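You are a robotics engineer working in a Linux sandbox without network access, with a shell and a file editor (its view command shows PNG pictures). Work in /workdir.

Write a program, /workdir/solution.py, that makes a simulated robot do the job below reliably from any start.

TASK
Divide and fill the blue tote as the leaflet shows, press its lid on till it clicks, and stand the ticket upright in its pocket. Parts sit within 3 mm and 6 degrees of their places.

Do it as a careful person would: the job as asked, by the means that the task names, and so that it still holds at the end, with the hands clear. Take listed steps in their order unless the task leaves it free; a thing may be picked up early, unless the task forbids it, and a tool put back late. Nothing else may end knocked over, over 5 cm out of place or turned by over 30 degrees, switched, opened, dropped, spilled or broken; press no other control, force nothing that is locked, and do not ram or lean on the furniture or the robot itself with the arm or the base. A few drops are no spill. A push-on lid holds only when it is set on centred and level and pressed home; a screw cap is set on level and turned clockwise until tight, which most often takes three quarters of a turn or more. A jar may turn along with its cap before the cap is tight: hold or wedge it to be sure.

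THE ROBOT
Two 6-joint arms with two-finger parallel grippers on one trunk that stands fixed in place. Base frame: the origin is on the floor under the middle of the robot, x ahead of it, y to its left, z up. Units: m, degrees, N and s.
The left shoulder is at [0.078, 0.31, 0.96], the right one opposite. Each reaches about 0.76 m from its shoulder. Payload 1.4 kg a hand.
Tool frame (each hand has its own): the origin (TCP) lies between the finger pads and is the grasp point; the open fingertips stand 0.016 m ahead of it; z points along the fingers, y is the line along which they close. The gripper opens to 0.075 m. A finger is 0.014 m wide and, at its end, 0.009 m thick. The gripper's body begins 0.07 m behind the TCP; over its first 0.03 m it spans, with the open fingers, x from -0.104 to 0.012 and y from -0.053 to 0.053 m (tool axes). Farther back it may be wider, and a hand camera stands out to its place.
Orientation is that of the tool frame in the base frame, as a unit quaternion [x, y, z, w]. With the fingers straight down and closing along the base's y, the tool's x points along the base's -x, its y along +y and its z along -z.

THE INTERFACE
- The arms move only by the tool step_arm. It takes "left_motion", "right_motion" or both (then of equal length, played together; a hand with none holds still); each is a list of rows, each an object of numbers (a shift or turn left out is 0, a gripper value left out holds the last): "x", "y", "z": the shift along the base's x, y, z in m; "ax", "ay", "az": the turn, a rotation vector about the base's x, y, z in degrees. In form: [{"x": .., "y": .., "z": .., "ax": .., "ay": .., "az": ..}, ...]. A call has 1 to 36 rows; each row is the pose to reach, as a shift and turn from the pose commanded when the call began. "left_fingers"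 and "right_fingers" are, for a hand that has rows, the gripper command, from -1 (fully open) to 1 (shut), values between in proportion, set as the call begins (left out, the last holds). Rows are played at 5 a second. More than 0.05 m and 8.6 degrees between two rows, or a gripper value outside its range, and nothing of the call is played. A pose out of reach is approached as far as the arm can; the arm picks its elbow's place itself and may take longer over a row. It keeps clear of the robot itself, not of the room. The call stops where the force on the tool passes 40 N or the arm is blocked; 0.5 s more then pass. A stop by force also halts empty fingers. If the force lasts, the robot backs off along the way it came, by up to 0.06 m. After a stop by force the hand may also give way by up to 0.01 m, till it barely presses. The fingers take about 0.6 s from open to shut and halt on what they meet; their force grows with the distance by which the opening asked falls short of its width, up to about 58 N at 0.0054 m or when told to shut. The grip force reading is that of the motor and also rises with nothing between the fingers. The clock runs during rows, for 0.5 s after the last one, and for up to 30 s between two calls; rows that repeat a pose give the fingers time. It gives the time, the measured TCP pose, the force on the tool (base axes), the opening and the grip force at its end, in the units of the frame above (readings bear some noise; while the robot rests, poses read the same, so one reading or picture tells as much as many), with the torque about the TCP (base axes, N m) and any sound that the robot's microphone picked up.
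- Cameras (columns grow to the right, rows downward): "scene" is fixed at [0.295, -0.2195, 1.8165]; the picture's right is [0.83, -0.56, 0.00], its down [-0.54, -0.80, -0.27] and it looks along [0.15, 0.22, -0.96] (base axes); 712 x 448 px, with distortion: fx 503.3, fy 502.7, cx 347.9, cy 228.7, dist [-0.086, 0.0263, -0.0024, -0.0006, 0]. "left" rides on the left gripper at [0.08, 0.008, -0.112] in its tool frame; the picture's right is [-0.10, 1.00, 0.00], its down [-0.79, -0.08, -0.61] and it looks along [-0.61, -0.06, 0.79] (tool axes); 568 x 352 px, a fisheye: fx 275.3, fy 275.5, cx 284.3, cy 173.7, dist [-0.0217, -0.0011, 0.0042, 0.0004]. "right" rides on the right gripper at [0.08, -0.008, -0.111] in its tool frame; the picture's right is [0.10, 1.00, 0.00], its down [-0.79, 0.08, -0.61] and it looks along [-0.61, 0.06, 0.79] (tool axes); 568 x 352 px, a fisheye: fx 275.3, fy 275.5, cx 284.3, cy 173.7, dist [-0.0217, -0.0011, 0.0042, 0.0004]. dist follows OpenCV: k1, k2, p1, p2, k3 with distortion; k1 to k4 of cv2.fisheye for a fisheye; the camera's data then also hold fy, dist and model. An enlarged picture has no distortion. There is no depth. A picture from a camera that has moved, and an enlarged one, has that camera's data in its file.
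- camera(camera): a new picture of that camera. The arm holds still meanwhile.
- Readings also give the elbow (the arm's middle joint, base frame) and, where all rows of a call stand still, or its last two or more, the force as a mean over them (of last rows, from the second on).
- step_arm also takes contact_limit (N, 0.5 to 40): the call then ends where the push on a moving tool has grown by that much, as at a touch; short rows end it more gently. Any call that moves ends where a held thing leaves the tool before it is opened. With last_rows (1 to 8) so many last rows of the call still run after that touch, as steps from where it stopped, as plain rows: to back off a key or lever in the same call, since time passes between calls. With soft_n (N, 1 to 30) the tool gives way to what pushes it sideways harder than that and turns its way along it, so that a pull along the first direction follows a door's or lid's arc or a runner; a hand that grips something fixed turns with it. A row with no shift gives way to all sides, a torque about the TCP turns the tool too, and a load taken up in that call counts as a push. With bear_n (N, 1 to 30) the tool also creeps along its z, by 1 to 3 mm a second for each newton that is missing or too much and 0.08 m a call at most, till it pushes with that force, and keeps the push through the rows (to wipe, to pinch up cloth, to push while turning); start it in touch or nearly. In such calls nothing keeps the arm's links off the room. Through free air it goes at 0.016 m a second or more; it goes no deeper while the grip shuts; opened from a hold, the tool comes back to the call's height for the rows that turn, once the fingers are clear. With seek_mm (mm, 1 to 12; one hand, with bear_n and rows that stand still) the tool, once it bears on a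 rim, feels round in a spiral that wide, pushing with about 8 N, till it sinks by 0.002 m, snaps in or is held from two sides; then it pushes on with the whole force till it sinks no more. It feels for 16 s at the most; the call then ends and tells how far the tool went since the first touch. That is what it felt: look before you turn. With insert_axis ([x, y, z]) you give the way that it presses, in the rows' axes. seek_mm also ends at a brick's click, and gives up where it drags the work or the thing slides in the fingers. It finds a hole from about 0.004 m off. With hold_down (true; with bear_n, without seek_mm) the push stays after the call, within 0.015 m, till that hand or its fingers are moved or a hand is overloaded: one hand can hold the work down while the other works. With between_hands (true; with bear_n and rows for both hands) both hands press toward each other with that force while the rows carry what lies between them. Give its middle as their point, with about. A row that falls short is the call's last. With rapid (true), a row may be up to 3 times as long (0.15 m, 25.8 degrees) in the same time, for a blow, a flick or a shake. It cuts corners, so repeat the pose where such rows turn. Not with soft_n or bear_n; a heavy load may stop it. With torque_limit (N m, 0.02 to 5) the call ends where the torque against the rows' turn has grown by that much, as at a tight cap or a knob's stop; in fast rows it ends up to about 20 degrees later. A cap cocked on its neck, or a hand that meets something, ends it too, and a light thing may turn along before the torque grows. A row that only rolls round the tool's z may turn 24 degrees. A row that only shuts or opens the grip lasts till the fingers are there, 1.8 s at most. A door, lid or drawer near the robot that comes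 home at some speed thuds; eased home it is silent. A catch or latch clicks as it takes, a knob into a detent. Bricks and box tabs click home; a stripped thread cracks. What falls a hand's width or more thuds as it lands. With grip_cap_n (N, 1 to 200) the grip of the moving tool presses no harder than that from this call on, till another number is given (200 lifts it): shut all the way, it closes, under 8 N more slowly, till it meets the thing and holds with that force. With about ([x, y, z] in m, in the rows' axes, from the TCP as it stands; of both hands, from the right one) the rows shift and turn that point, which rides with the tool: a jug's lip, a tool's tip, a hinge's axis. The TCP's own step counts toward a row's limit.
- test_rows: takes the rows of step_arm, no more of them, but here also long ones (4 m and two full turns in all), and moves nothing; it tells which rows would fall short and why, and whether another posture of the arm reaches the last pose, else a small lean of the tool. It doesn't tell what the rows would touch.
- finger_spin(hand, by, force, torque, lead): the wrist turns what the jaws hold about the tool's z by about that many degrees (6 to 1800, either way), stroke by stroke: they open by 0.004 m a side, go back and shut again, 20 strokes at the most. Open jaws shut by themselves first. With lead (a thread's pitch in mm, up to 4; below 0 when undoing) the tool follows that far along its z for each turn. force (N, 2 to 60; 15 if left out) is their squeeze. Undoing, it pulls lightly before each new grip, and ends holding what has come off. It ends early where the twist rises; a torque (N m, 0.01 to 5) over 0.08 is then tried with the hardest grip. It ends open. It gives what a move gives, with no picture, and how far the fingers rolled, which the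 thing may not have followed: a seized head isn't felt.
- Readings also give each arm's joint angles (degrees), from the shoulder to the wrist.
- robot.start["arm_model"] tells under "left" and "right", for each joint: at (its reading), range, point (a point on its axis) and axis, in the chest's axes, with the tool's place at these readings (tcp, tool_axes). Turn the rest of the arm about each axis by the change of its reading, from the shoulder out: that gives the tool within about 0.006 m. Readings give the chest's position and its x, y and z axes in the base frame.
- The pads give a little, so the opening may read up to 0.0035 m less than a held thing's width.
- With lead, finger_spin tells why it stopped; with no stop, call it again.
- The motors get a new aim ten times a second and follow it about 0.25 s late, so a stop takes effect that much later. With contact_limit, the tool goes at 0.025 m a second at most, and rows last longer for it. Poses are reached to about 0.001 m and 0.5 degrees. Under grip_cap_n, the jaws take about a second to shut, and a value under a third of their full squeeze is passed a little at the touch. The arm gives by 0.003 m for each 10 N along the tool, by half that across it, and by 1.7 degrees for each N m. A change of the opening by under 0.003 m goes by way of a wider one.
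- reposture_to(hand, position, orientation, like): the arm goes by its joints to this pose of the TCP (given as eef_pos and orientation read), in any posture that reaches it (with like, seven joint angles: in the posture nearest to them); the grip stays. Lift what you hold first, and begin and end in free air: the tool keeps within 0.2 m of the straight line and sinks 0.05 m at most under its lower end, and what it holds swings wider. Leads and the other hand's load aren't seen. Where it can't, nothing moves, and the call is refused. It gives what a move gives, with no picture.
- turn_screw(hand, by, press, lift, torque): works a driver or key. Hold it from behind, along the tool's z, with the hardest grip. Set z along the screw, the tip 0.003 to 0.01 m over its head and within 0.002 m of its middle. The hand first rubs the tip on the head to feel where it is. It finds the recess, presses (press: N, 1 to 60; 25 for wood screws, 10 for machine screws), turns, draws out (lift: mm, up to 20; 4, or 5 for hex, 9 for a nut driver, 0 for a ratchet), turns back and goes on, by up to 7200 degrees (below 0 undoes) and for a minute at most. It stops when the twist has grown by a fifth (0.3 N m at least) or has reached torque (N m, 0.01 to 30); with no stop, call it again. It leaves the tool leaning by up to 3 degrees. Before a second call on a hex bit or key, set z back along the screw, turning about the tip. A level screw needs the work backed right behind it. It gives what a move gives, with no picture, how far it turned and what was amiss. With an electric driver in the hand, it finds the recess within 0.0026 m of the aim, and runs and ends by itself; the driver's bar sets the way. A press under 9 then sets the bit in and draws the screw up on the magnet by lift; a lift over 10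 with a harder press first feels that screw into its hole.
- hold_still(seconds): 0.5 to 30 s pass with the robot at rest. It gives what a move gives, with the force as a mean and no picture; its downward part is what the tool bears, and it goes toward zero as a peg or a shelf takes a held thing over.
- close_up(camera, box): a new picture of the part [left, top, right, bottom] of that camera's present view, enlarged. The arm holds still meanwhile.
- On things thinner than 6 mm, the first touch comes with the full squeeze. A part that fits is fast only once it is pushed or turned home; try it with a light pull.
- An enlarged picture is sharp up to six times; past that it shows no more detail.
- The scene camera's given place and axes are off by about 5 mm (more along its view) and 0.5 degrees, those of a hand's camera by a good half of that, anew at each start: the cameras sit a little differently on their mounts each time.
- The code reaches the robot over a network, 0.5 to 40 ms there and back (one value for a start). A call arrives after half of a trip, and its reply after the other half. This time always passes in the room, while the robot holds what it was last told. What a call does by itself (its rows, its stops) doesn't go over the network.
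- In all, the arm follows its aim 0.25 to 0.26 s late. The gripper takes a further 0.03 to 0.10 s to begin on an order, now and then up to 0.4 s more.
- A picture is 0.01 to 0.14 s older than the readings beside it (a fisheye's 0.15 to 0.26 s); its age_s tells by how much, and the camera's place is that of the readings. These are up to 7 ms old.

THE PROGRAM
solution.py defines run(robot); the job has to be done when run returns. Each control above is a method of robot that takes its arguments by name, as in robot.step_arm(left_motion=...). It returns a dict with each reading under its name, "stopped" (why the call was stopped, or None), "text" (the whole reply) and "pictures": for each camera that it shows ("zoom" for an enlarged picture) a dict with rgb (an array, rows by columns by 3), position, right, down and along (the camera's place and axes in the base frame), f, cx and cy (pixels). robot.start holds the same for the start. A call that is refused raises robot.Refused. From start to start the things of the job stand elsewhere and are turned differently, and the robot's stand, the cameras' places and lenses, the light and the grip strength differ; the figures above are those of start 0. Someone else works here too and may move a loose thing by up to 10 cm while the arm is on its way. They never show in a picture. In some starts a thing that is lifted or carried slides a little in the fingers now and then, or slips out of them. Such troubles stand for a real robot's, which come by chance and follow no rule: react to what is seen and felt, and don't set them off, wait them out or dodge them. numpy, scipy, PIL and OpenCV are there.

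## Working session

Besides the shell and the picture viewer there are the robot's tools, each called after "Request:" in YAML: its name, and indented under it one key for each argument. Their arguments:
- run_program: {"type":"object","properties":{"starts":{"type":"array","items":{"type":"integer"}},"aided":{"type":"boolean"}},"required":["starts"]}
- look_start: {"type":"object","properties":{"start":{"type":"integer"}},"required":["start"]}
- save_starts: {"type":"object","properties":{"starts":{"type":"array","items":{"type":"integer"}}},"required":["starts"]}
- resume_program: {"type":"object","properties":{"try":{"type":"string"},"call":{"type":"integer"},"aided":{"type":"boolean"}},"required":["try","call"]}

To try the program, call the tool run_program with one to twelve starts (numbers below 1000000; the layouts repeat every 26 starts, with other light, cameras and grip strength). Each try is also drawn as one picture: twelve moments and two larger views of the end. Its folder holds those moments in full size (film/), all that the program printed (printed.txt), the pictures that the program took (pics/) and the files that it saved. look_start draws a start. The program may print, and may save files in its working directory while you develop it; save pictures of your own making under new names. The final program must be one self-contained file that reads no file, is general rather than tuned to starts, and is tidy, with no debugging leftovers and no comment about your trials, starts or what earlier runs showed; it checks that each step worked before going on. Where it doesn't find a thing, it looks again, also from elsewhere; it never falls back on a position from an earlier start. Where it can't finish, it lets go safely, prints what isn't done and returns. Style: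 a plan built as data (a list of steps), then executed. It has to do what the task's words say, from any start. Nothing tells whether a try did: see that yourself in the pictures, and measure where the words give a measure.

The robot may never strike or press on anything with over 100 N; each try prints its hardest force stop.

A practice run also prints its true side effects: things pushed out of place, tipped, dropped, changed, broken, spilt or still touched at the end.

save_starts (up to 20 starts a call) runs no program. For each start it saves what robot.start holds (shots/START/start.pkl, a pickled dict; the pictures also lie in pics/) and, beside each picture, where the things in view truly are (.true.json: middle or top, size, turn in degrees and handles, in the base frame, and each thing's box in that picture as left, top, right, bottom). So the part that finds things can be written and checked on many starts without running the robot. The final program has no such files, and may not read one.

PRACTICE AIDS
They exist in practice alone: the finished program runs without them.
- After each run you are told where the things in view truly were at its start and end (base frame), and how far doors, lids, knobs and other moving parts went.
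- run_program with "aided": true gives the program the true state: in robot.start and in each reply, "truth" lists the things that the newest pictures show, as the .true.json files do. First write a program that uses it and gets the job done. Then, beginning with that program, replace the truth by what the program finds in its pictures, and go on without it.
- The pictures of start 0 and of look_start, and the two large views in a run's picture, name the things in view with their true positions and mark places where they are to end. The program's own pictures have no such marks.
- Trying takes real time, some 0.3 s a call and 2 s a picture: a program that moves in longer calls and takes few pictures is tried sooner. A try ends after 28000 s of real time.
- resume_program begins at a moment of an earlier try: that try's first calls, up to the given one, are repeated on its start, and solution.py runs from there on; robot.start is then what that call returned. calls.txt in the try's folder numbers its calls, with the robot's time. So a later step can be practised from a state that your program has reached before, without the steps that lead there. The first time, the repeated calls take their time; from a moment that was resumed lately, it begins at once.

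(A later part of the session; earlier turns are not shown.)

```bash
cd /workdir/dev; cat src/d_vision.py src/e_arm.py
```

```text
# ---------------------------------------------------------------- finding things in pictures

def ramp(value, low, high):
    return np.clip((value - low) / (high - low), 0, 1)


def white_balance(rgb):
    """A hand camera's gain for each colour, from the grey body of the gripper at the bottom of its picture."""
    body = rgb[-27:-2, 240:330].mean((0, 1))
    return np.float32(np.sqrt(40 * body.mean()) * np.array([1.02, 1, 0.98]) / body)


def likeness(colour, rgb):
    """How well each pixel suits a thing of that colour, from 0 to 1."""
    red, green, blue = np.moveaxis(rgb, -1, 0)
    bright = np.maximum(np.maximum(red, green), blue)
    scale = bright + 15
    if colour == "blue":
        return ramp((blue - np.maximum(red, green)) / scale, 0.15, 0.35)
    if colour == "red":
        return ramp((red - np.maximum(green, blue)) / scale, 0.25, 0.45)
    if colour == "yellow":
        return np.interp((np.minimum(red, green) - blue) / scale, (0, 0.15, 0.3, 0.45), (0, 0.35, 0.35, 1)).astype(np.float32)
    if colour == "wood":
        return ramp((red - blue) / scale, 0.12, 0.22) * ramp((green - blue) / scale, 0.5, 0.4) * ramp(bright, 30, 90)
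    plain = ramp((bright - np.minimum(np.minimum(red, green), blue)) / scale, 0.35, 0.2)
    if colour == "grey":
        return plain * ramp((blue - red) / scale, -0.18, -0.06) * ramp(bright, 45, 75)
    if colour == "steel":
        return plain * ramp((blue - red) / scale, -0.3, -0.15)
    if colour == "paper":
        return np.maximum(likeness("grey", rgb), ramp((green - np.maximum(red, blue)) / scale, 0.05, 0.2))
    if colour == "black":
        return plain * ramp(bright, 140, 95)
    return np.ones_like(bright)


def edge_strength(step, inside, outside):
    """How much a colour step looks like the border of a thing whose colour lies inside."""
    return step / (step + 10) * inside * (1 - 0.4 * outside)


def peaks(totals, grid, floor, yaws, count):
    """The standing poses with the highest totals, given for each yaw and grid point."""
    best, found = totals.max(0), []
    while len(found) < count and best.max() > 0.25:
        index = np.unravel_index(best.argmax(), best.shape)
        found.append(standing(*grid[index][:2], floor, yaws[totals[:, index[0], index[1]].argmax()]))
        best[np.linalg.norm(grid - grid[index], axis=2) < 20] = 0
    return found


class View:
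    """An enlarged picture of a hand camera, with the part that the hands leave free."""

    def __init__(self, picture, arm, hands):
        self.arm, self.q = arm, arm.q
        self.focal, self.centre = picture["f"], np.array([picture["cx"], picture["cy"]])
        self.rgb = cv2.GaussianBlur(np.minimum(picture["rgb"] * arm.gain, 255 * arm.gain.min()), (0, 0), 0.8)
        self.free = np.zeros(self.rgb.shape[:2], np.uint8)
        self.free[4:-4, 4:-4] = 1
        for hand in hands:
            for piece in hand_pieces(hand.width):
                pixels, depth = self.project(place(hand.pose, piece))
                if depth.min() > 5:
                    hull = cv2.convexHull(pixels.clip(-1e4, 1e4).astype(np.int32))
                    cv2.fillConvexPoly(self.free, hull, 0)
                    cv2.polylines(self.free, [hull], True, 0, int(4 * self.focal / max(depth.mean(), 120)) + 1)

    @property
    def eye(self):
        return self.arm.eye_at(self.q)

    def project(self, points):
        local = place(inverse(self.eye), points)
        return self.centre + self.focal * local[..., :2] / np.maximum(local[..., 2:], 1), local[..., 2]

    def sample(self, image, pixels, mode=cv2.INTER_LINEAR):
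        return cv2.remap(image, pixels.astype(np.float32), None, mode)

    def shows(self, points):
        pixels, depth = self.project(points)
        free = self.sample(self.free, pixels.reshape(-1, *pixels.shape[-2:]), cv2.INTER_NEAREST)
        return (depth > 20) & (free.reshape(depth.shape) > 0)

    def lattice(self, area, height, cell):
        """A level grid of points over as much of an area as the view shows."""
        def grid(low, high, step):
            return np.stack(np.meshgrid(*map(np.arange, low, high, (step, step)), height), -1)[:, :, 0]

        rough = grid(*area, 15).reshape(-1, 3)
        rough = rough[self.shows(rough), :2] if self.shows(rough).any() else rough[:1, :2]
        return grid(rough.min(0) - 15, rough.max(0) + 15, cell)

    def search(self, group, floor, area, yaws, cell, count):
        """Likely standing poses of a group within `area`, from the edge of its top face."""
        height = group[0][0].height
        group = [(shape, pose) for shape, pose in group if abs(shape.height - height) < 8]
        grid = self.lattice(area, floor + height, cell)
        seen = self.shows(grid)
        plan = self.sample(self.rgb, self.project(grid)[0])
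        directions = [np.array([np.cos(a), np.sin(a)]) for a in np.arange(16) * np.pi / 8]
        slack = np.ones((3, 3) if len(yaws) > 1 else (1, 1), np.uint8)

        def moved(image, by):
            return cv2.warpAffine(image, np.float32([[1, 0, -by[0]], [0, 1, -by[1]]]), image.shape[1::-1],
                                  borderMode=cv2.BORDER_REPLICATE)

        steps = [np.linalg.norm(moved(plan, way) - moved(plan, -way), axis=2) for way in directions[:8]]
        evidence = {}
        for colour in {shape.colour for shape, _ in group}:
            like = likeness(colour, plan)
            for k, way in enumerate(directions):
                strength = edge_strength(steps[k % 8], moved(like, -way), moved(like, way))
                evidence[colour, k] = np.pad(cv2.dilate(np.where(seen, strength, np.float32(0.15)), slack), 100)
        totals = np.zeros((len(yaws),) + seen.shape, np.float32)
        rows, columns = seen.shape
        for total, yaw in zip(totals, yaws):
            used = 0
            for shape, pose in group:
                pose = turn("z", yaw) @ pose
                points, normals = shape.top_edge()
                for point, normal in zip(place(pose, points), normals @ pose[:3, :3].T):
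                    column, row = np.round(point[:2] / cell).astype(int) + 100
                    total += evidence[shape.colour, round(bearing(normal) / 22.5) % 16][row:row + rows, column:column + columns]
                used += len(points)
            total /= used
        return peaks(totals, grid, floor, yaws, count)

    def search_toppled(self, tube, offset, floor, area, count):
        """Likely places of a tube on its side, from the two lines and two arcs that bound it."""
        grid, yaws = self.lattice(area, floor + offset[2, 3], 3), np.arange(0, 180, 12)
        sight = self.eye[:3, 3] - grid
        totals = np.zeros((len(yaws),) + grid.shape[:2], np.float32)
        for total, yaw in zip(totals, yaws):
            axis = turn("z", yaw)[:3, 0]
            side = np.cross(axis, sight)
            side /= np.linalg.norm(side, axis=2, keepdims=True)
            front = np.cross(side, axis) * np.sign(sight @ axis)[..., None]
            border = [(along * axis + sign * tube.radius * side, sign * side) for along in (-20, 0, 20) for sign in (-1, 1)]
            for end, (across, bulge) in itertools.product((-1, 1), ((-0.5, 0.87), (0.5, 0.87))):
                spoke = across * side - end * bulge * front
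                border.append((30 * end * axis + tube.radius * spoke, 0.6 * (end * axis + spoke)))
            for point, outward in border:
                inside, outside = (self.sample(self.rgb, self.project(grid + point + way * outward)[0]) for way in (-2.2, 2.2))
                strength = edge_strength(np.linalg.norm(inside - outside, axis=2) / 2, *likeness(tube.colour, np.stack([inside, outside])))
                total += np.where(self.shows(grid + point), strength, 0.15) / len(border)
        return peaks(totals, grid, floor, yaws, count)

    def contour(self, group, pose, others, grazing=0):
        """The visible contour of a group: pixels, normals, colours and how the pose moves them."""
        eye = self.eye[:3, 3]
        bodies = [(shape, pose @ offset) for shape, offset in group] + list(others)
        parts, colours = [], []
        for index, (shape, at) in enumerate(bodies[:len(group)]):
            points, along, outward = shape.outline(place(inverse(at), eye), grazing)
            points, along, outward = place(at, points), along @ at[:3, :3].T, outward @ at[:3, :3].T
            keep = self.shows(points) if len(points) else np.zeros(0, bool)
            for other, there in bodies[:index] + bodies[index + 1:]:
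                local = inverse(there)
                keep[keep] = ~other.hides(place(local, eye), place(local, points[keep]))
            parts.append(np.stack([points, along, outward])[:, keep])
            colours += [shape.colour] * keep.sum()
        points, along, outward = np.concatenate(parts, axis=1)
        pixels, depth = self.project(points)
        tangent = self.project(points + 0.1 * along)[0] - pixels
        normal = tangent[:, ::-1] * [1, -1] / (np.linalg.norm(tangent, axis=1, keepdims=True) + 1e-12)
        normal *= np.sign(((self.project(points + 0.1 * outward)[0] - pixels) * normal).sum(1))[:, None]
        local = place(inverse(pose), points)
        slope = np.stack([((self.project(place(pose @ twist(step), local))[0] - pixels) * normal).sum(1) / 0.01
                          for step in 0.01 * np.eye(6)], 1)
        return pixels, normal, np.array(colours), slope, depth

    def belies(self, group, pose):
        """Whether a tube's match lies on paper, which is paler than the table, or is a glint without highlights."""
        pixels, normal, _, _, depth = self.contour(group, pose, ())
        pale = self.rgb.min(2)
        table = np.average(pale, weights=likeness("wood", self.rgb) + 1e-6)
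        rings = [pixels + normal * (step * self.focal / depth)[:, None] for step in (4, -2, -4, -6, -8, -10)]
        beside, *within = self.sample(pale, np.array(rings)) / table
        dim, bright = np.percentile(within, (10, 90))
        return np.median(beside) > 1.2 or group[0][0] is GLINT and bright < max(1.25, dim + 0.5)

    def edges(self, pixels, normal, colours, reach):
        """The strongest edges along each normal: their offsets in pixels and their strengths."""
        offsets = np.arange(-reach - 3, reach + 4)
        line = pixels[:, None] + offsets[None, :, None] * normal[:, None]
        across = (normal[:, ::-1] * [1, -1])[:, None]
        rgb = sum(self.sample(self.rgb, line + k * across) for k in (-1.5, 0, 1.5)) / 3
        like = np.zeros(rgb.shape[:2], np.float32)
        for colour in set(colours):
            like[colours == colour] = likeness(colour, rgb[colours == colour])
        step = np.linalg.norm(rgb[:, 2:] - rgb[:, :-2], axis=2)
        before, peak, after = step[:, 1:-3], step[:, 2:-2], step[:, 3:-1]
        strength = edge_strength(peak, np.maximum(like[:, 1:-5], like[:, 2:-4]), like[:, 5:-1])
        strength *= (peak >= before) & (peak > after) & (self.sample(self.free, line[:, 3:-3], cv2.INTER_NEAREST) > 0)
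        exact = offsets[3:-3] + 0.5 * (before - after) / np.minimum(before - 2 * peak + after, -1e-6)
        best = np.argsort(-strength, axis=1)[:, :6]
        return np.take_along_axis(exact, best, 1), np.take_along_axis(strength, best, 1)

    def fit(self, group, guess, spread, others=()):
        """Match a group to the picture; a blue wall seen at a flat angle may mirror the table and not show."""
        matches = [self.match(group, guess, spread, others, grazing) for grazing in ((0, 0.2) if group[0][0].colour == "blue" else (0,))]
        return max(matches, key=lambda match: match.merit - 0.02 * np.square(untwist(inverse(guess) @ match.pose) / spread).sum())

    def fit_end(self, divider, pose):
        """How a divider that is held edge-on has slid along the pads and turned about them."""
        pads = shift(z=divider.height - 6)
        matches = [self.fit([(End(divider), inverse(pads))], pose @ pads, (1.5 * scale, 0.02, 0.1, 0.02, 2.5 * scale, 0.02))
                   for scale in (1, 3)]
        return next((match for match in matches if match.score > 0.7), matches[0]).pose @ inverse(pads)

    def match(self, group, guess, spread, others, grazing):
        """Lay a group's contour on the picture's edges, from a guess with the given standard deviations."""
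        random = np.random.default_rng(0)
        pose, prior = guess, np.diag(1 / np.square(np.array(spread, float)))
        scatter = np.linalg.inv(prior)
        for stage in range(4):
            pixels, normal, colours, slope, depth = self.contour(group, pose, others, grazing)
            if len(pixels) < 20:
                return Match(guess, prior, 0.0, len(pixels))
            blur = np.sqrt(((slope @ scatter) * slope).sum(1))
            offsets, strengths = self.edges(pixels, normal, colours, int(np.clip(2.5 * np.percentile(blur, 90), 4, 90)))
            away = untwist(inverse(guess) @ pose)
            change = np.zeros(6)
            if stage < 2:
                some = slice(None, None, len(pixels) // 150 + 1)
                for _ in range(3):
                    width = np.maximum(0.4 * np.sqrt(((slope[some] @ scatter) * slope[some]).sum(1)), 1.2)[:, None]
                    trials = np.vstack([change, random.multivariate_normal(change, scatter, 400)])
                    miss = ((trials @ slope[some].T)[..., None] - offsets[some]) / width
                    merit = (strengths[some] / (1 + miss**2)).max(2).mean(1)
                    merit -= 0.004 * (((trials + away) @ prior) * (trials + away)).sum(1)
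                    elite = trials[np.argsort(-merit)[:12]]
                    scatter = 0.2 * scatter + 0.6 * np.cov(elite.T)
                    change = elite[:3].mean(0)
            unit = np.maximum(0.25 * self.focal / depth, 0.8)
            for width in (3, 2, 1.5, 1, 1) if stage else ():
                miss = offsets - (slope @ change)[:, None]
                merit = strengths / (1 + (miss / (width * unit[:, None]))**2)**2
                pick = np.arange(len(pixels)), merit.argmax(1)
                weight = merit[pick] / (1.5 * unit)**2
                information = slope.T @ (weight[:, None] * slope) + prior
                change += np.linalg.solve(information, slope.T @ (weight * miss[pick]) - prior @ (away + change))
            pose = pose @ twist(change)
            if stage:
                scatter = 9 * np.linalg.inv(information)
        return Match(pose, information, float(np.minimum(merit[pick] / 0.4, 1).mean()), len(pixels))


class Match:
    """A fitted pose, its information matrix, and the share of its contour points that lie on edges."""

    def __init__(self, pose, information, score, points):
        self.pose, self.information, self.score, self.points = pose, information, score, points
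        self.merit = score * points / (points + 100)

    def flipped(self):
        signs = np.array([-1, -1, 1, -1, -1, 1])
        return Match(self.pose @ turn("z", 180), self.information * np.outer(signs, signs), self.score, self.points)


# ---------------------------------------------------------------- moving the arms

OPEN, FULL_FORCE = 75.0, 200
ROW_SHIFT, ROW_TURN = 42.0, 7.5
RUN_UP = np.array([1.5, 0, 2.0, 0, 2.0, 2.5])
SLACK = np.array([0, 1.1, 1.1, 0.9, 0, 0])
OVERRUN = np.array([5, 2, 4, 2, 2, 3])


class Trouble(Exception):
    """A step didn't go as it should."""


class Arm:
    """One arm. Its poses are those that the camera calibration takes for the true ones."""

    def __init__(self, robot, side):
        self.robot, self.side, self.sign = robot, side, 1 if side == "left" else -1
        self.lens = robot.start["pictures"][side]
        self.offset, self.heard, self.gain = np.zeros(6), "", white_balance(self.lens["rgb"])
        self.read(robot.start)
        self.aim = forward(self.sign, self.q)
        camera = shift(*1000 * np.array(self.lens["position"]))
        camera[:3, :3] = Rotation.from_matrix(np.transpose([self.lens[k] for k in ("right", "down", "along")])).as_matrix()
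        tool = shift(*1000 * np.array(robot.start[side + "_eef_pos"]))
        tool[:3, :3] = Rotation.from_quat(robot.start[side + "_orientation"]).as_matrix()
        self.mount = self.nominal_mount = inverse(tool) @ camera
        self.target = self.pose

    def read(self, reply):
        self.reply, self.q = reply, np.delete(reply[self.side + "_joint angles"], 2)
        self.heard += str(reply.get("heard", ""))
        self.width = 1000 * reply[self.side + "_width"]

    @property
    def pose(self):
        return forward(self.sign, self.q + self.offset)

    def eye_at(self, q):
        return forward(self.sign, q + self.offset) @ self.mount

    def joints(self, pose):
        return backward(self.sign, pose) - self.offset

    def margin(self, pose):
        """How many degrees the nearest joint stays from the end of its range."""
        q = self.joints(pose)
        return min((q - JOINT_LOW).min(), (JOINT_HIGH - q).min())

    def radial(self, point):
        return bearing(point[:3] - arm_base(self.sign))

    def within_reach(self, pose):
        """The pose, drawn towards the shoulder as far as the elbow needs."""
        way = turn("z", self.radial(pose[:, 3]))[:3, 0]
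        for _ in range(100):
            q = self.joints(pose)
            if q[2] < JOINT_LOW[2]:
                pose = shift(*-3 * way) @ pose
            elif q[3] > JOINT_HIGH[3] - 2:
                pose = shift(*-2 * way[:2], -2) @ pose
            else:
                break
        return pose

    def play(self, path, width=None, **options):
        """Send a list of joint positions as rows; tell whether they were all played."""
        path = list(np.clip(path, JOINT_LOW - OVERRUN, JOINT_HIGH + OVERRUN))
        poses = [forward(self.sign, q) for start, end in zip([backward(self.sign, self.aim)] + path, path)
                 for q in self.rows_to(start, end, ROW_SHIFT + 5)]
        if width is not None:
            options[self.side + "_fingers"] = float(np.clip(1 - 2 * width / OPEN, -1, 1))
        for first in range(0, len(poses), 20):
            rows = [dict(zip(("x", "y", "z", "ax", "ay", "az"),
                             map(float, np.r_[(pose - self.aim)[:3, 3] / 1000, untwist(pose @ inverse(self.aim))[3:]])))
                    for pose in poses[first:first + 20]]
            self.read(self.robot.step_arm(**{self.side + "_motion": rows}, **options))
            self.aim = poses[first + len(rows) - 1]
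            if self.reply["stopped"] or any(words in self.reply["text"] for words in ("commanded pose now", "out of reach")):
                self.aim, self.target = forward(self.sign, self.q), self.pose
                if self.reply["stopped"]:
                    raise Trouble(f"the {self.side} arm stopped: {self.reply['stopped']}")
                return False
        return True

    def rows_to(self, start, end, step=ROW_SHIFT):
        """Joint positions from `start` to `end`, evenly spaced, the height changing evenly too."""
        heights = forward(self.sign, start)[2, 3], forward(self.sign, end)[2, 3]
        for count in itertools.count(1):
            poses = [forward(self.sign, q) for q in np.linspace(start, end, count + 1)]
            moves = np.array([untwist(inverse(a) @ b) for a, b in zip(poses, poses[1:])])
            if np.linalg.norm(moves[:, :3], axis=1).max() <= step and np.linalg.norm(moves[:, 3:], axis=1).max() <= ROW_TURN:
                break
        return [backward(self.sign, shift(z=max(0, z - pose[2, 3])) @ pose).clip(JOINT_LOW - OVERRUN, JOINT_HIGH + OVERRUN)
                for pose, z in zip(poses, np.linspace(*heights, count + 1))][1:-1] + [end]

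    def move(self, *poses, step=ROW_SHIFT, rest=0, **options):
        """Go through the poses, pausing for a row at each corner and for `rest` rows at the end."""
        path = [backward(self.sign, self.aim)]
        for pose in poses:
            path += self.rows_to(path[-1], self.joints(pose), step)
            path.append(path[-1])
        self.target = poses[-1]
        return self.play(path[1:-1] + path[-1:] * rest, **options)

    def settle(self, pose, rise=30, **options):
        """Come down on a pose with every joint running its usual way, so that friction repeats."""
        end, above = self.joints(pose), self.joints(self.within_reach(shift(z=rise) @ pose))
        above[1] = min(above[1], end[1] - 2.3)
        outside = above - RUN_UP * np.where(end - above > -0.3, 1, -1)
        path = [backward(self.sign, self.aim)]
        if self.target[2, 3] < pose[2, 3] + rise - 5:
            lifted = self.within_reach(shift(z=pose[2, 3] + rise - self.target[2, 3]) @ self.target)
            path += self.rows_to(path[-1], self.joints(lifted))
            path.append(path[-1])
        path += self.rows_to(path[-1], outside) + [outside, (outside + above) / 2, above]
        path += self.rows_to(above, end, 11) + [end, end]
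        self.target = pose
        if self.play(path[1:], **options) and np.linalg.norm((self.pose - pose)[:3, 3]) < 25:
            note("miss", self.q - end, end - above)
            miss = untwist(inverse(self.aim) @ forward(self.sign, self.q))
            trust = np.clip(abs(miss) / [3, 3, 3, 1.2, 1.2, 1.2], 0.3, 0.8)
            self.aim = self.aim @ twist(trust * miss)

    def drag(self, pose):
        """Go to a pose against friction, adding to each joint's aim what it still falls short by."""
        end, extra = self.joints(pose), np.zeros(6)
        self.move(pose, step=5, rest=2)
        for _ in range(4):
            extra = np.clip(extra + 0.8 * (end - self.q), -6, 6)
            self.play([end + extra] * 3)

    def lift(self, height, **options):
        """Rise straight up: the joints first take up their slack, so that they all start together."""
        start = self.joints(self.target)
        self.target = self.within_reach(shift(z=height) @ self.target)
        low = self.joints(self.within_reach(shift(z=min(height, 25)) @ forward(self.sign, start + self.offset)))
        slack = SLACK * np.clip((low - start) / 0.5, -1, 1)
        path = [start] + self.rows_to(start, low, 9) + self.rows_to(low, self.joints(self.target), 25)
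        return self.play([backward(self.sign, self.aim)] + [q + slack for q in path + path[-1:]], **options)

    def pressing(self, pose, depth):
        """The joint positions that make the springy arm push straight down at a pose."""
        q = self.joints(pose)
        lever = np.array([forward(self.sign, q + step)[2, 3] - forward(self.sign, q)[2, 3] for step in np.eye(6)])
        return q - depth * lever / (lever @ lever)

    def grip(self, width, force=FULL_FORCE):
        """Move the fingers; the jolt of their meeting a thing can stop the call, which is then repeated."""
        for _ in range(2):
            with contextlib.suppress(Trouble):
                return self.play([backward(self.sign, self.aim)] * (3 if force == FULL_FORCE else 7), width, grip_cap_n=force)
        raise Trouble(f"the {self.side} fingers are hindered")

    def photograph(self, points):
        """An enlarged picture that holds the given points, as far as the camera sees them."""
        local = place(inverse(self.eye_at(self.q)), points)
        off_axis = np.hypot(local[:, 0], local[:, 1]) + 1e-9
        pixels = local[:, :2] * (self.lens["f"] * np.arctan2(off_axis, local[:, 2]) / off_axis)[:, None]
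        pixels += self.lens["cx"], self.lens["cy"]
        low, high = pixels.min(0).clip([60, 0], [440, 190]), pixels.max(0).clip([120, 60], [508, 260])
        box = [int(v) for v in np.r_[low, np.maximum(high, low + 60)]]
        return self.robot.close_up(camera=self.side, box=box)["pictures"]["zoom"]

    def viewpoint(self, point, distance, heading, tilt, lean=0.0):
        """The tool pose from which the camera sees a point well clear of the fingers."""
        pose = pointing(heading, tilt, lean)
        return shift(*(point[:3] - place(pose @ self.mount, distance * np.array([0, -0.29, 0.96])))) @ pose
```

```bash
cd /workdir/dev; cat src/f_world.py src/g_scene.py src/h_plan.py
```

```text
# ---------------------------------------------------------------- what stands where

class Thing:
    """A thing that stands by itself, or is fixed to a base: the rack, the tote or an arm."""

    def __init__(self, shape, pose, base=None):
        self.shape, self.name = shape, shape.name
        self.in_place, self.tries = False, 0
        self.put(pose, base)

    def put(self, pose, base=None):
        self.base, self.local = base, pose if base is None else inverse(base.pose) @ pose

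    @property
    def pose(self):
        return self.local if self.base is None else self.base.pose @ self.local

    @property
    def position(self):
        return self.pose[:3, 3]


def alone(shape):
    return [(shape, np.eye(4))]


def levelled(pose, floor):
    return standing(*pose[:2, 3], floor, bearing(pose[:, 0]))


def apart(first, second):
    return np.hypot(*(first - second)[:2, 3])


def clearance(points, bodies):
    """The least distance between some points and some (shape, pose) pairs, up to 30."""
    least = 30
    for shape, pose in bodies:
        local = (points - pose[:3, 3]) @ pose[:3, :3]
        near = local[:, 0]**2 + local[:, 1]**2 < (shape.span + least)**2
        if near.any():
            least = min(least, shape.distance(local[near]).min())
    return least


def calibrate(sightings):
    """Set the arms' joint offsets and camera mounts so that the sightings agree and stand level.

    A sighting is a view, the match found in it, the thing seen and the height it stands on.
    """
    arms = list({view.arm: 0 for view, _, _, _ in sightings})
    floors = {thing: floor for _, _, thing, floor in sightings}
    starts = {thing: levelled(thing.pose, floor) for thing, floor in floors.items()}
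    play = np.array([0.25, 0.12, 0.12, 0.12, 0.15, 0.15])
    seen = []
    for view, match, thing, _ in sightings:
        relative = inverse(view.eye) @ match.pose
        sway = np.transpose([untwist(inverse(match.pose) @ view.arm.eye_at(view.q + step) @ relative) for step in np.diag(play)])
        noise = 4 * np.linalg.inv(match.information) + sway @ sway.T + np.diag([0.3, 0.3, 0.3, 0.1, 0.1, 0.1])**2
        seen.append((view, relative, thing, np.linalg.inv(np.linalg.cholesky(noise))))
    spread = np.r_[np.tile([1.5] * 6 + [2.0] * 3 + [0.3] * 3, len(arms)),
                   np.ravel([[50, 50, 1.5, 0.8, 0.8, 20] if thing.shape is TOTE else [50, 50, 0.3, 0.1, 0.1, 20] for thing in starts])]

    def residuals(scaled):
        values = (scaled * spread).reshape(-1, 6)
        for arm, offset, mount in zip(arms, values[0::2], values[1::2]):
            arm.offset, arm.mount = offset, arm.nominal_mount @ twist(mount)
        poses = {thing: start @ twist(value) for (thing, start), value in zip(starts.items(), values[2 * len(arms):])}
        errors = [weight @ untwist(inverse(poses[thing]) @ view.eye @ relative) for view, relative, thing, weight in seen]
        for thing, pose in poses.items():
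            thing.put(pose)
        return np.concatenate([error / (1 + error @ error / 25)**0.25 for error in errors] + [scaled])

    errors = residuals(least_squares(residuals, np.zeros(len(spread)), max_nfev=15).x)
    note("chi", np.linalg.norm(errors[:6 * len(seen)].reshape(-1, 6), axis=1), [arm.offset for arm in arms])


AREA = np.array([[180.0, -520.0], [860.0, 580.0]])
ROUGH, NEAR, CLOSE = (5, 5, 10, 2.5, 2.5, 3), (6, 6, 4, 1, 1, 3), (2, 2, 2, 0.7, 0.7, 1)
LYING = 3, 6, 6, 3, 0.7, 0.1
RACK_FLOOR = TABLE + 6
RACKED = [(SHORT, 38), (SHORT, 76), (LONG, -38), (LONG, 0), (TICKET, -76)]
TUBES, PLATES = (SLEEVE, FERRULE, SPACER), (LONG, SHORT, TICKET)
ALL_ROUND = (0, 0, 290), (60, 15, 290), (0, 38, 320), (-60, 15, 290)


def around(point, size, height=30):
    return point[:3] + np.array(list(itertools.product((-size, size), (-size, size), (0, height))))


class Scene:
    """The two arms and what they have seen of the things on the table."""

    def __init__(self, robot):
        self.left, self.right = self.arms = Arm(robot, "left"), Arm(robot, "right")
        self.tote = self.lid = self.rack = self.berth = self.rack_home = None
        self.things = []
        self.lanes = itertools.cycle((200, 130, 270))

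    def view(self, arm, points):
        return View(arm.photograph(points), arm, self.arms)

    def group(self, thing):
        """The shapes by which a thing is found, the one that gives the top face first."""
        parts = [(part.shape, part.local) for part in self.things if part.base is thing and thing is self.rack]
        own = [appearance(thing.shape, thing.pose)]
        return parts + own if len(parts) > 2 else own + parts

    def others(self, thing):
        return [(other.shape, other.pose) for other in self.things
                if other is not thing and not (thing is self.rack and other.base is thing)]

    def park(self, arm):
        parked = shift(280, 380 * arm.sign, 1010) @ pointing(0)
        if apart(arm.target, parked) > 1:
            arm.move(arm.within_reach(shift(z=max(0, 930 - arm.target[2, 3])) @ arm.target), parked)

    def call(self, arm):
        """Make room for an arm."""
        self.park(self.right if arm is self.left else self.left)

    def sweep(self):
        """Pictures of the whole table from above, each time from other places."""
        views, sideways = [], next(self.lanes)
        for arm, (x, z, tilt, near, far) in itertools.product(self.arms, ((240, 1125, 2, 230, 520), (270, 1190, 22, 430, 800))):
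            self.call(arm)
            pose = pointing(0, tilt)
            pose = shift(*np.array([x, sideways * arm.sign, z]) - (pose @ arm.mount)[:3, 3]) @ pose
            arm.settle(arm.within_reach(pose), rise=5, width=0)
            for sides in (-80, 260), (170, 520):
                views.append(self.view(arm, list(itertools.product((near, far), np.multiply(sides, arm.sign), [770]))))
        return views

    def circle(self, arm, point, sides, size=95):
        """Pictures of a point from several sides, each given as a swing, a tilt and a distance; more slanted if it is far."""
        views = []
        self.call(arm)
        for swing, tilt, distance in sides:
            poses = [arm.viewpoint(point, distance + 2 * more, arm.radial(point) + swing, tilt + more) for more in range(0, 40, 5)]
            for pose in poses + [arm.within_reach(poses[0])]:
                if arm.margin(pose) >= 0 and pose[2, 3] > 880 and np.hypot(*(pose[:3, 3] - arm_base(arm.sign))[:2]) > 170:
                    arm.settle(pose, rise=15, width=0)
                    views.append(self.view(arm, around(point, size)))
                    break
        return views

    def spot(self, views, group, floor, area=AREA, others=()):
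        """Every place where the views may show a group, as (view, match), the best first."""
        (shape, offset), found = group[0], []
        tubular = isinstance(shape, Tube)
        for view in views:
            if tilt_of(offset) > 45:
                poses = view.search_toppled(shape, offset, floor, area, 6)
            elif tubular:
                poses = view.search(group, floor, area, [0], 1.5, 5)
            else:
                poses = view.search(group, floor, area, np.arange(0, 360 if shape in PLATES else 180, 5), 2.5, 2)
            for pose, flip in itertools.product(poses, (0, 180) if shape in (TOTE, CLOSED, RACK) else (0,)):
                match = view.fit(group, pose @ turn("z", flip), (3, 3, 4, 1.5, 1.5, 5) if tubular else ROUGH, others)
                if match.score > 0.4 and not (tubular and view.belies(group, match.pose)):
                    found.append((view, match))
        return sorted(found, key=lambda pair: -pair[1].merit)

    def confirm(self, views, thing, floor):
        """The sightings of the tote or the lid, one for a view, turned the way that the views favour."""
        group, others = alone(thing.shape), self.others(thing)
        found = self.spot(views, group, floor, thing.position[:2] + [[-120], [120]], others)
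        found = {view: match for view, match in found[::-1]
                 if match.score > 0.72 and match.points > 200 and apart(match.pose, thing.pose) < 50}
        if not found:
            raise Trouble(f"the {thing.name} isn't seen clearly")

        def agreeing(lead):
            cosines = {view: match.pose[:3, 0] @ lead.pose[:3, 0] for view, match in found.items()}
            return [(view, match if cosines[view] > 0 else match.flipped()) for view, match in found.items() if abs(cosines[view]) > 0.98]

        best = max(map(agreeing, found.values()), key=lambda pairs: sum(match.merit for _, match in pairs))
        votes = [view.fit(group, match.pose, CLOSE, others).score - view.fit(group, match.flipped().pose, CLOSE, others).score
                 for view, match in best]
        note("VOTES", thing.name, np.array(votes) * 100)
        best = [(view, match.flipped() if sum(votes) < 0 else match, thing, floor) for view, match in best]
        thing.put(best[0][1].pose)
        return best

    def note_tubes(self, views):
        """Take the standing tubes from the views, forgetting those noted before."""
        self.things = [thing for thing in self.things if thing.shape not in TUBES or thing.base]
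        bodies = self.others(None)
        found = [(match.merit + 0.1 * (shape is SLEEVE), shape, view, match) for shape in TUBES
                 for view, match in self.spot(views, alone(shape), TABLE, AREA, bodies)
                 if match.points > 110 and match.merit > 0.3 and clearance([match.pose[:3, 3] + [0, 0, 10]], bodies) > 8]
        found.sort(key=lambda entry: -entry[0])
        while found:
            same = [entry for entry in found if apart(entry[3].pose, found[0][3].pose) < 28]
            found = [entry for entry in found if entry not in same]
            shape = max(TUBES, key=lambda shape: sum(merit**3 for merit, kind, _, _ in same if kind is shape))
            if sum(thing.shape is shape for thing in self.things) < 3:
                poses = [match.pose for _, kind, _, match in same if kind is shape]
                self.things.append(Thing(shape, standing(*np.median(poses, 0)[:2, 3], TABLE)))

    def discover(self, views, shape, floor, group=None):
        """Note the best match of a shape, or of a group that stands for it, that is clear of the things known."""
        for _, match in self.spot(views, group or alone(shape), floor, AREA, self.others(None)):
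            if all(apart(match.pose, thing.pose) > 110 for thing in self.things):
                self.things.append(Thing(shape, levelled(match.pose, floor)))
                return self.things[-1]
        raise Trouble(f"the {shape.name} isn't in sight")

    def survey(self):
        """Find every thing, and calibrate the arms first on the tote, then on the lid too."""
        views, self.things = self.sweep(), []
        self.tote = self.discover(views, TOTE, MAT)
        close = [view for arm in (self.right, self.left) for view in self.circle(arm, self.tote.position, ALL_ROUND)]
        calibrate(self.confirm(views + close, self.tote, MAT))
        self.lid = self.discover(views, LID, TABLE)
        close += [view for arm in self.arms for view in self.circle(arm, self.lid.position, [(0, 25, 300)])]
        calibrate(self.confirm(views + close, self.tote, MAT) + self.confirm(views + close, self.lid, TABLE))
        self.rack = self.discover(views, RACK, RACK_FLOOR, [(shape, shift(y=y)) for shape, y in RACKED] + alone(RACK))
        self.things += [Thing(shape, self.rack.pose @ shift(y=y), self.rack) for shape, y in RACKED]
        self.berth, self.rack_home = self.tote.pose, self.rack.pose
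        self.note_tubes(views)
        for _ in range(2):
            if sum(thing.shape in TUBES for thing in self.things) < 9:
                note("FEW", [thing.name for thing in self.things])
                views += self.sweep()
                self.note_tubes(views)


# ---------------------------------------------------------------- choosing grips

RESERVE, TRUNK_RADIUS = 8, 182


class Hold:
    """Where the tool sits on a thing, how wide the thing is there, how far the fingers open and how hard they shut.

    The thing is let go `fall` above its goal.
    """

    def __init__(self, pose, width, opening, cost=0.0, force=FULL_FORCE, fall=0.0):
        self.pose, self.width, self.opening, self.cost, self.force, self.fall = pose, width, opening, cost, force, fall


def tip_at(x, y, z, heading, tilt):
    """The tool pose that puts the middle of the fingertips at a point."""
    return shift(x, y, z) @ pointing(heading, tilt) @ shift(z=-16)


def holds(shape, toppled=False):
    """The ways to hold a thing; a toppled tube is held leaning enough to stand it up, or else across its middle."""
    if shape in TUBES:
        tilts, width = (52, 58) if toppled else range(22, 60, 6), 2 * shape.radius
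        across = [Hold(tip_at(4, 0, z, 0, tilt), width, width + gap, abs(tilt - 105) / 25 + abs(z - 30) / 16 + 40 / gap, 16)
                  for tilt in range(75, 140, 15) for z in (14, 30, 46) for gap in (10, 22) if toppled]
        return across + [Hold(tip_at(6.5 * sine, 0, 46 + 3 * sine - deeper, 0, tilt), width, width + 22,
                              (tilt - 22) / 25 - deeper / 5, 16, max(0, deeper - 2))
                         for tilt, sine in zip(tilts, np.sin(np.radians(tilts))) for deeper in (0, 8)]
    if shape is LID:
        return [Hold(tip_at(0, 0, np.clip(20 + tilt / 2, 40, 45), heading, tilt), width, min(width + 22, OPEN), cost + abs(tilt - 28) / 25)
                for heading, width, cost in ((90, 64, 0), (0, 12, 2)) for tilt in (22, 28, 34, 40, 44, 47, 50, 53)]
    if shape is TOTE:
        return [Hold(shift(x, y) @ turn("z", heading + flip) @ tip_at(-6, 0, 30, 0, 0), 4.6, 24)
                for x, y, heading in ((0, 56, 0), (64.5, -5.5, 90), (-64.5, -5.5, 90)) for flip in (0, 180)]
    if shape is TICKET:
        return [Hold(tip_at(0, 3, 29, 90, 0), 64, OPEN)]
    middle, depth = (0, 15) if shape is LONG else (-5.5, 12)
    return [Hold(shift(middle) @ turn("z", flip) @ tip_at(-7 + tilt / 5, 0, shape.height - depth, 0, tilt),
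                 3, 24, abs(tilt - 10) / 25) for flip in (0, 180) for tilt in range(-20, 50, 10)]


def symmetries(shape, pose):
    """The turns that leave a thing as it is; for a toppled tube, those that let the hand come from above."""
    ways = [turn("z", angle) for angle in range(0, 360, 15 if shape in TUBES else 180 if shape in (LONG, LID, TICKET) else 360)]
    if tilt_of(pose) < 45:
        return ways
    return [way @ flip for way in ways if (pose @ way)[2, 0] < -0.82 for flip in (np.eye(4), shift(z=shape.height) @ turn("x", 180))]


class Grip:
    """A way of taking a thing to a goal."""

    def __init__(self, cost, arm, thing, hold, start, end):
        self.cost, self.arm, self.thing, self.hold, self.start, self.end = cost, arm, thing, hold, start, end

    def is_firm(self):
        """Whether the opening suits the thing, the pads giving a little."""
        return max(self.hold.width - 4, 0.7) < self.arm.width < self.hold.width + 2


def effort(arm, pose, width, obstacles, reserve=0):
    """How awkward a tool pose is: infinite where it touches something or leaves less reach than `reserve`."""
    if arm.margin(pose) < 0:
        return np.inf
    beyond = place(turn("z", arm.radial(pose[:, 3])), [reserve, 0, 20])
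    margin = min(arm.margin(pose), arm.margin(shift(*beyond) @ pose)) - reserve / 4
    if margin < 0:
        return np.inf
    points = place(pose, hand_points(width))
    room = min(14, points[:, 2].min() - TABLE, np.hypot(*points[points[:, 2] < 930, :2].T).min(initial=999) - TRUNK_RADIUS,
               clearance(points[points[:, 2] < 830], obstacles))
    askew = abs(arm.joints(pose)[5]) / 150 + 12 * pose[2, 1]**2
    return 6 / (margin + 4) + 16 / (room + 3) + askew if room > 0.8 else np.inf


def best_grips(arms, thing, goals, obstacles, reserve=0):
    """For each goal, the easiest way for one of the arms to take a thing there."""
    def easiest(arm, hold, pose, width, reserve=0):
        return min(((effort(arm, pose @ way @ hold.pose, width, obstacles, reserve), way) for way in symmetries(thing.shape, pose)),
                   key=lambda pair: pair[0])

    picks = [(arm, hold, *easiest(arm, hold, thing.pose, hold.opening, reserve))
             for arm, hold in itertools.product(arms, holds(thing.shape, tilt_of(thing.pose) > 45))]
    for goal in goals:
        grips = [Grip(np.inf, None, thing, None, None, None)]
        for arm, hold, cost, start in picks:
            if cost < np.inf:
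                more, end = easiest(arm, hold, shift(z=hold.fall) @ goal, hold.width + 3)
                grips.append(Grip(hold.cost + cost + more, arm, thing, hold, start, end))
        yield min(grips, key=lambda grip: grip.cost)


def best_grip(arms, thing, goal, obstacles, reserve=0):
    return next(best_grips(arms, thing, [goal], obstacles, reserve))
```

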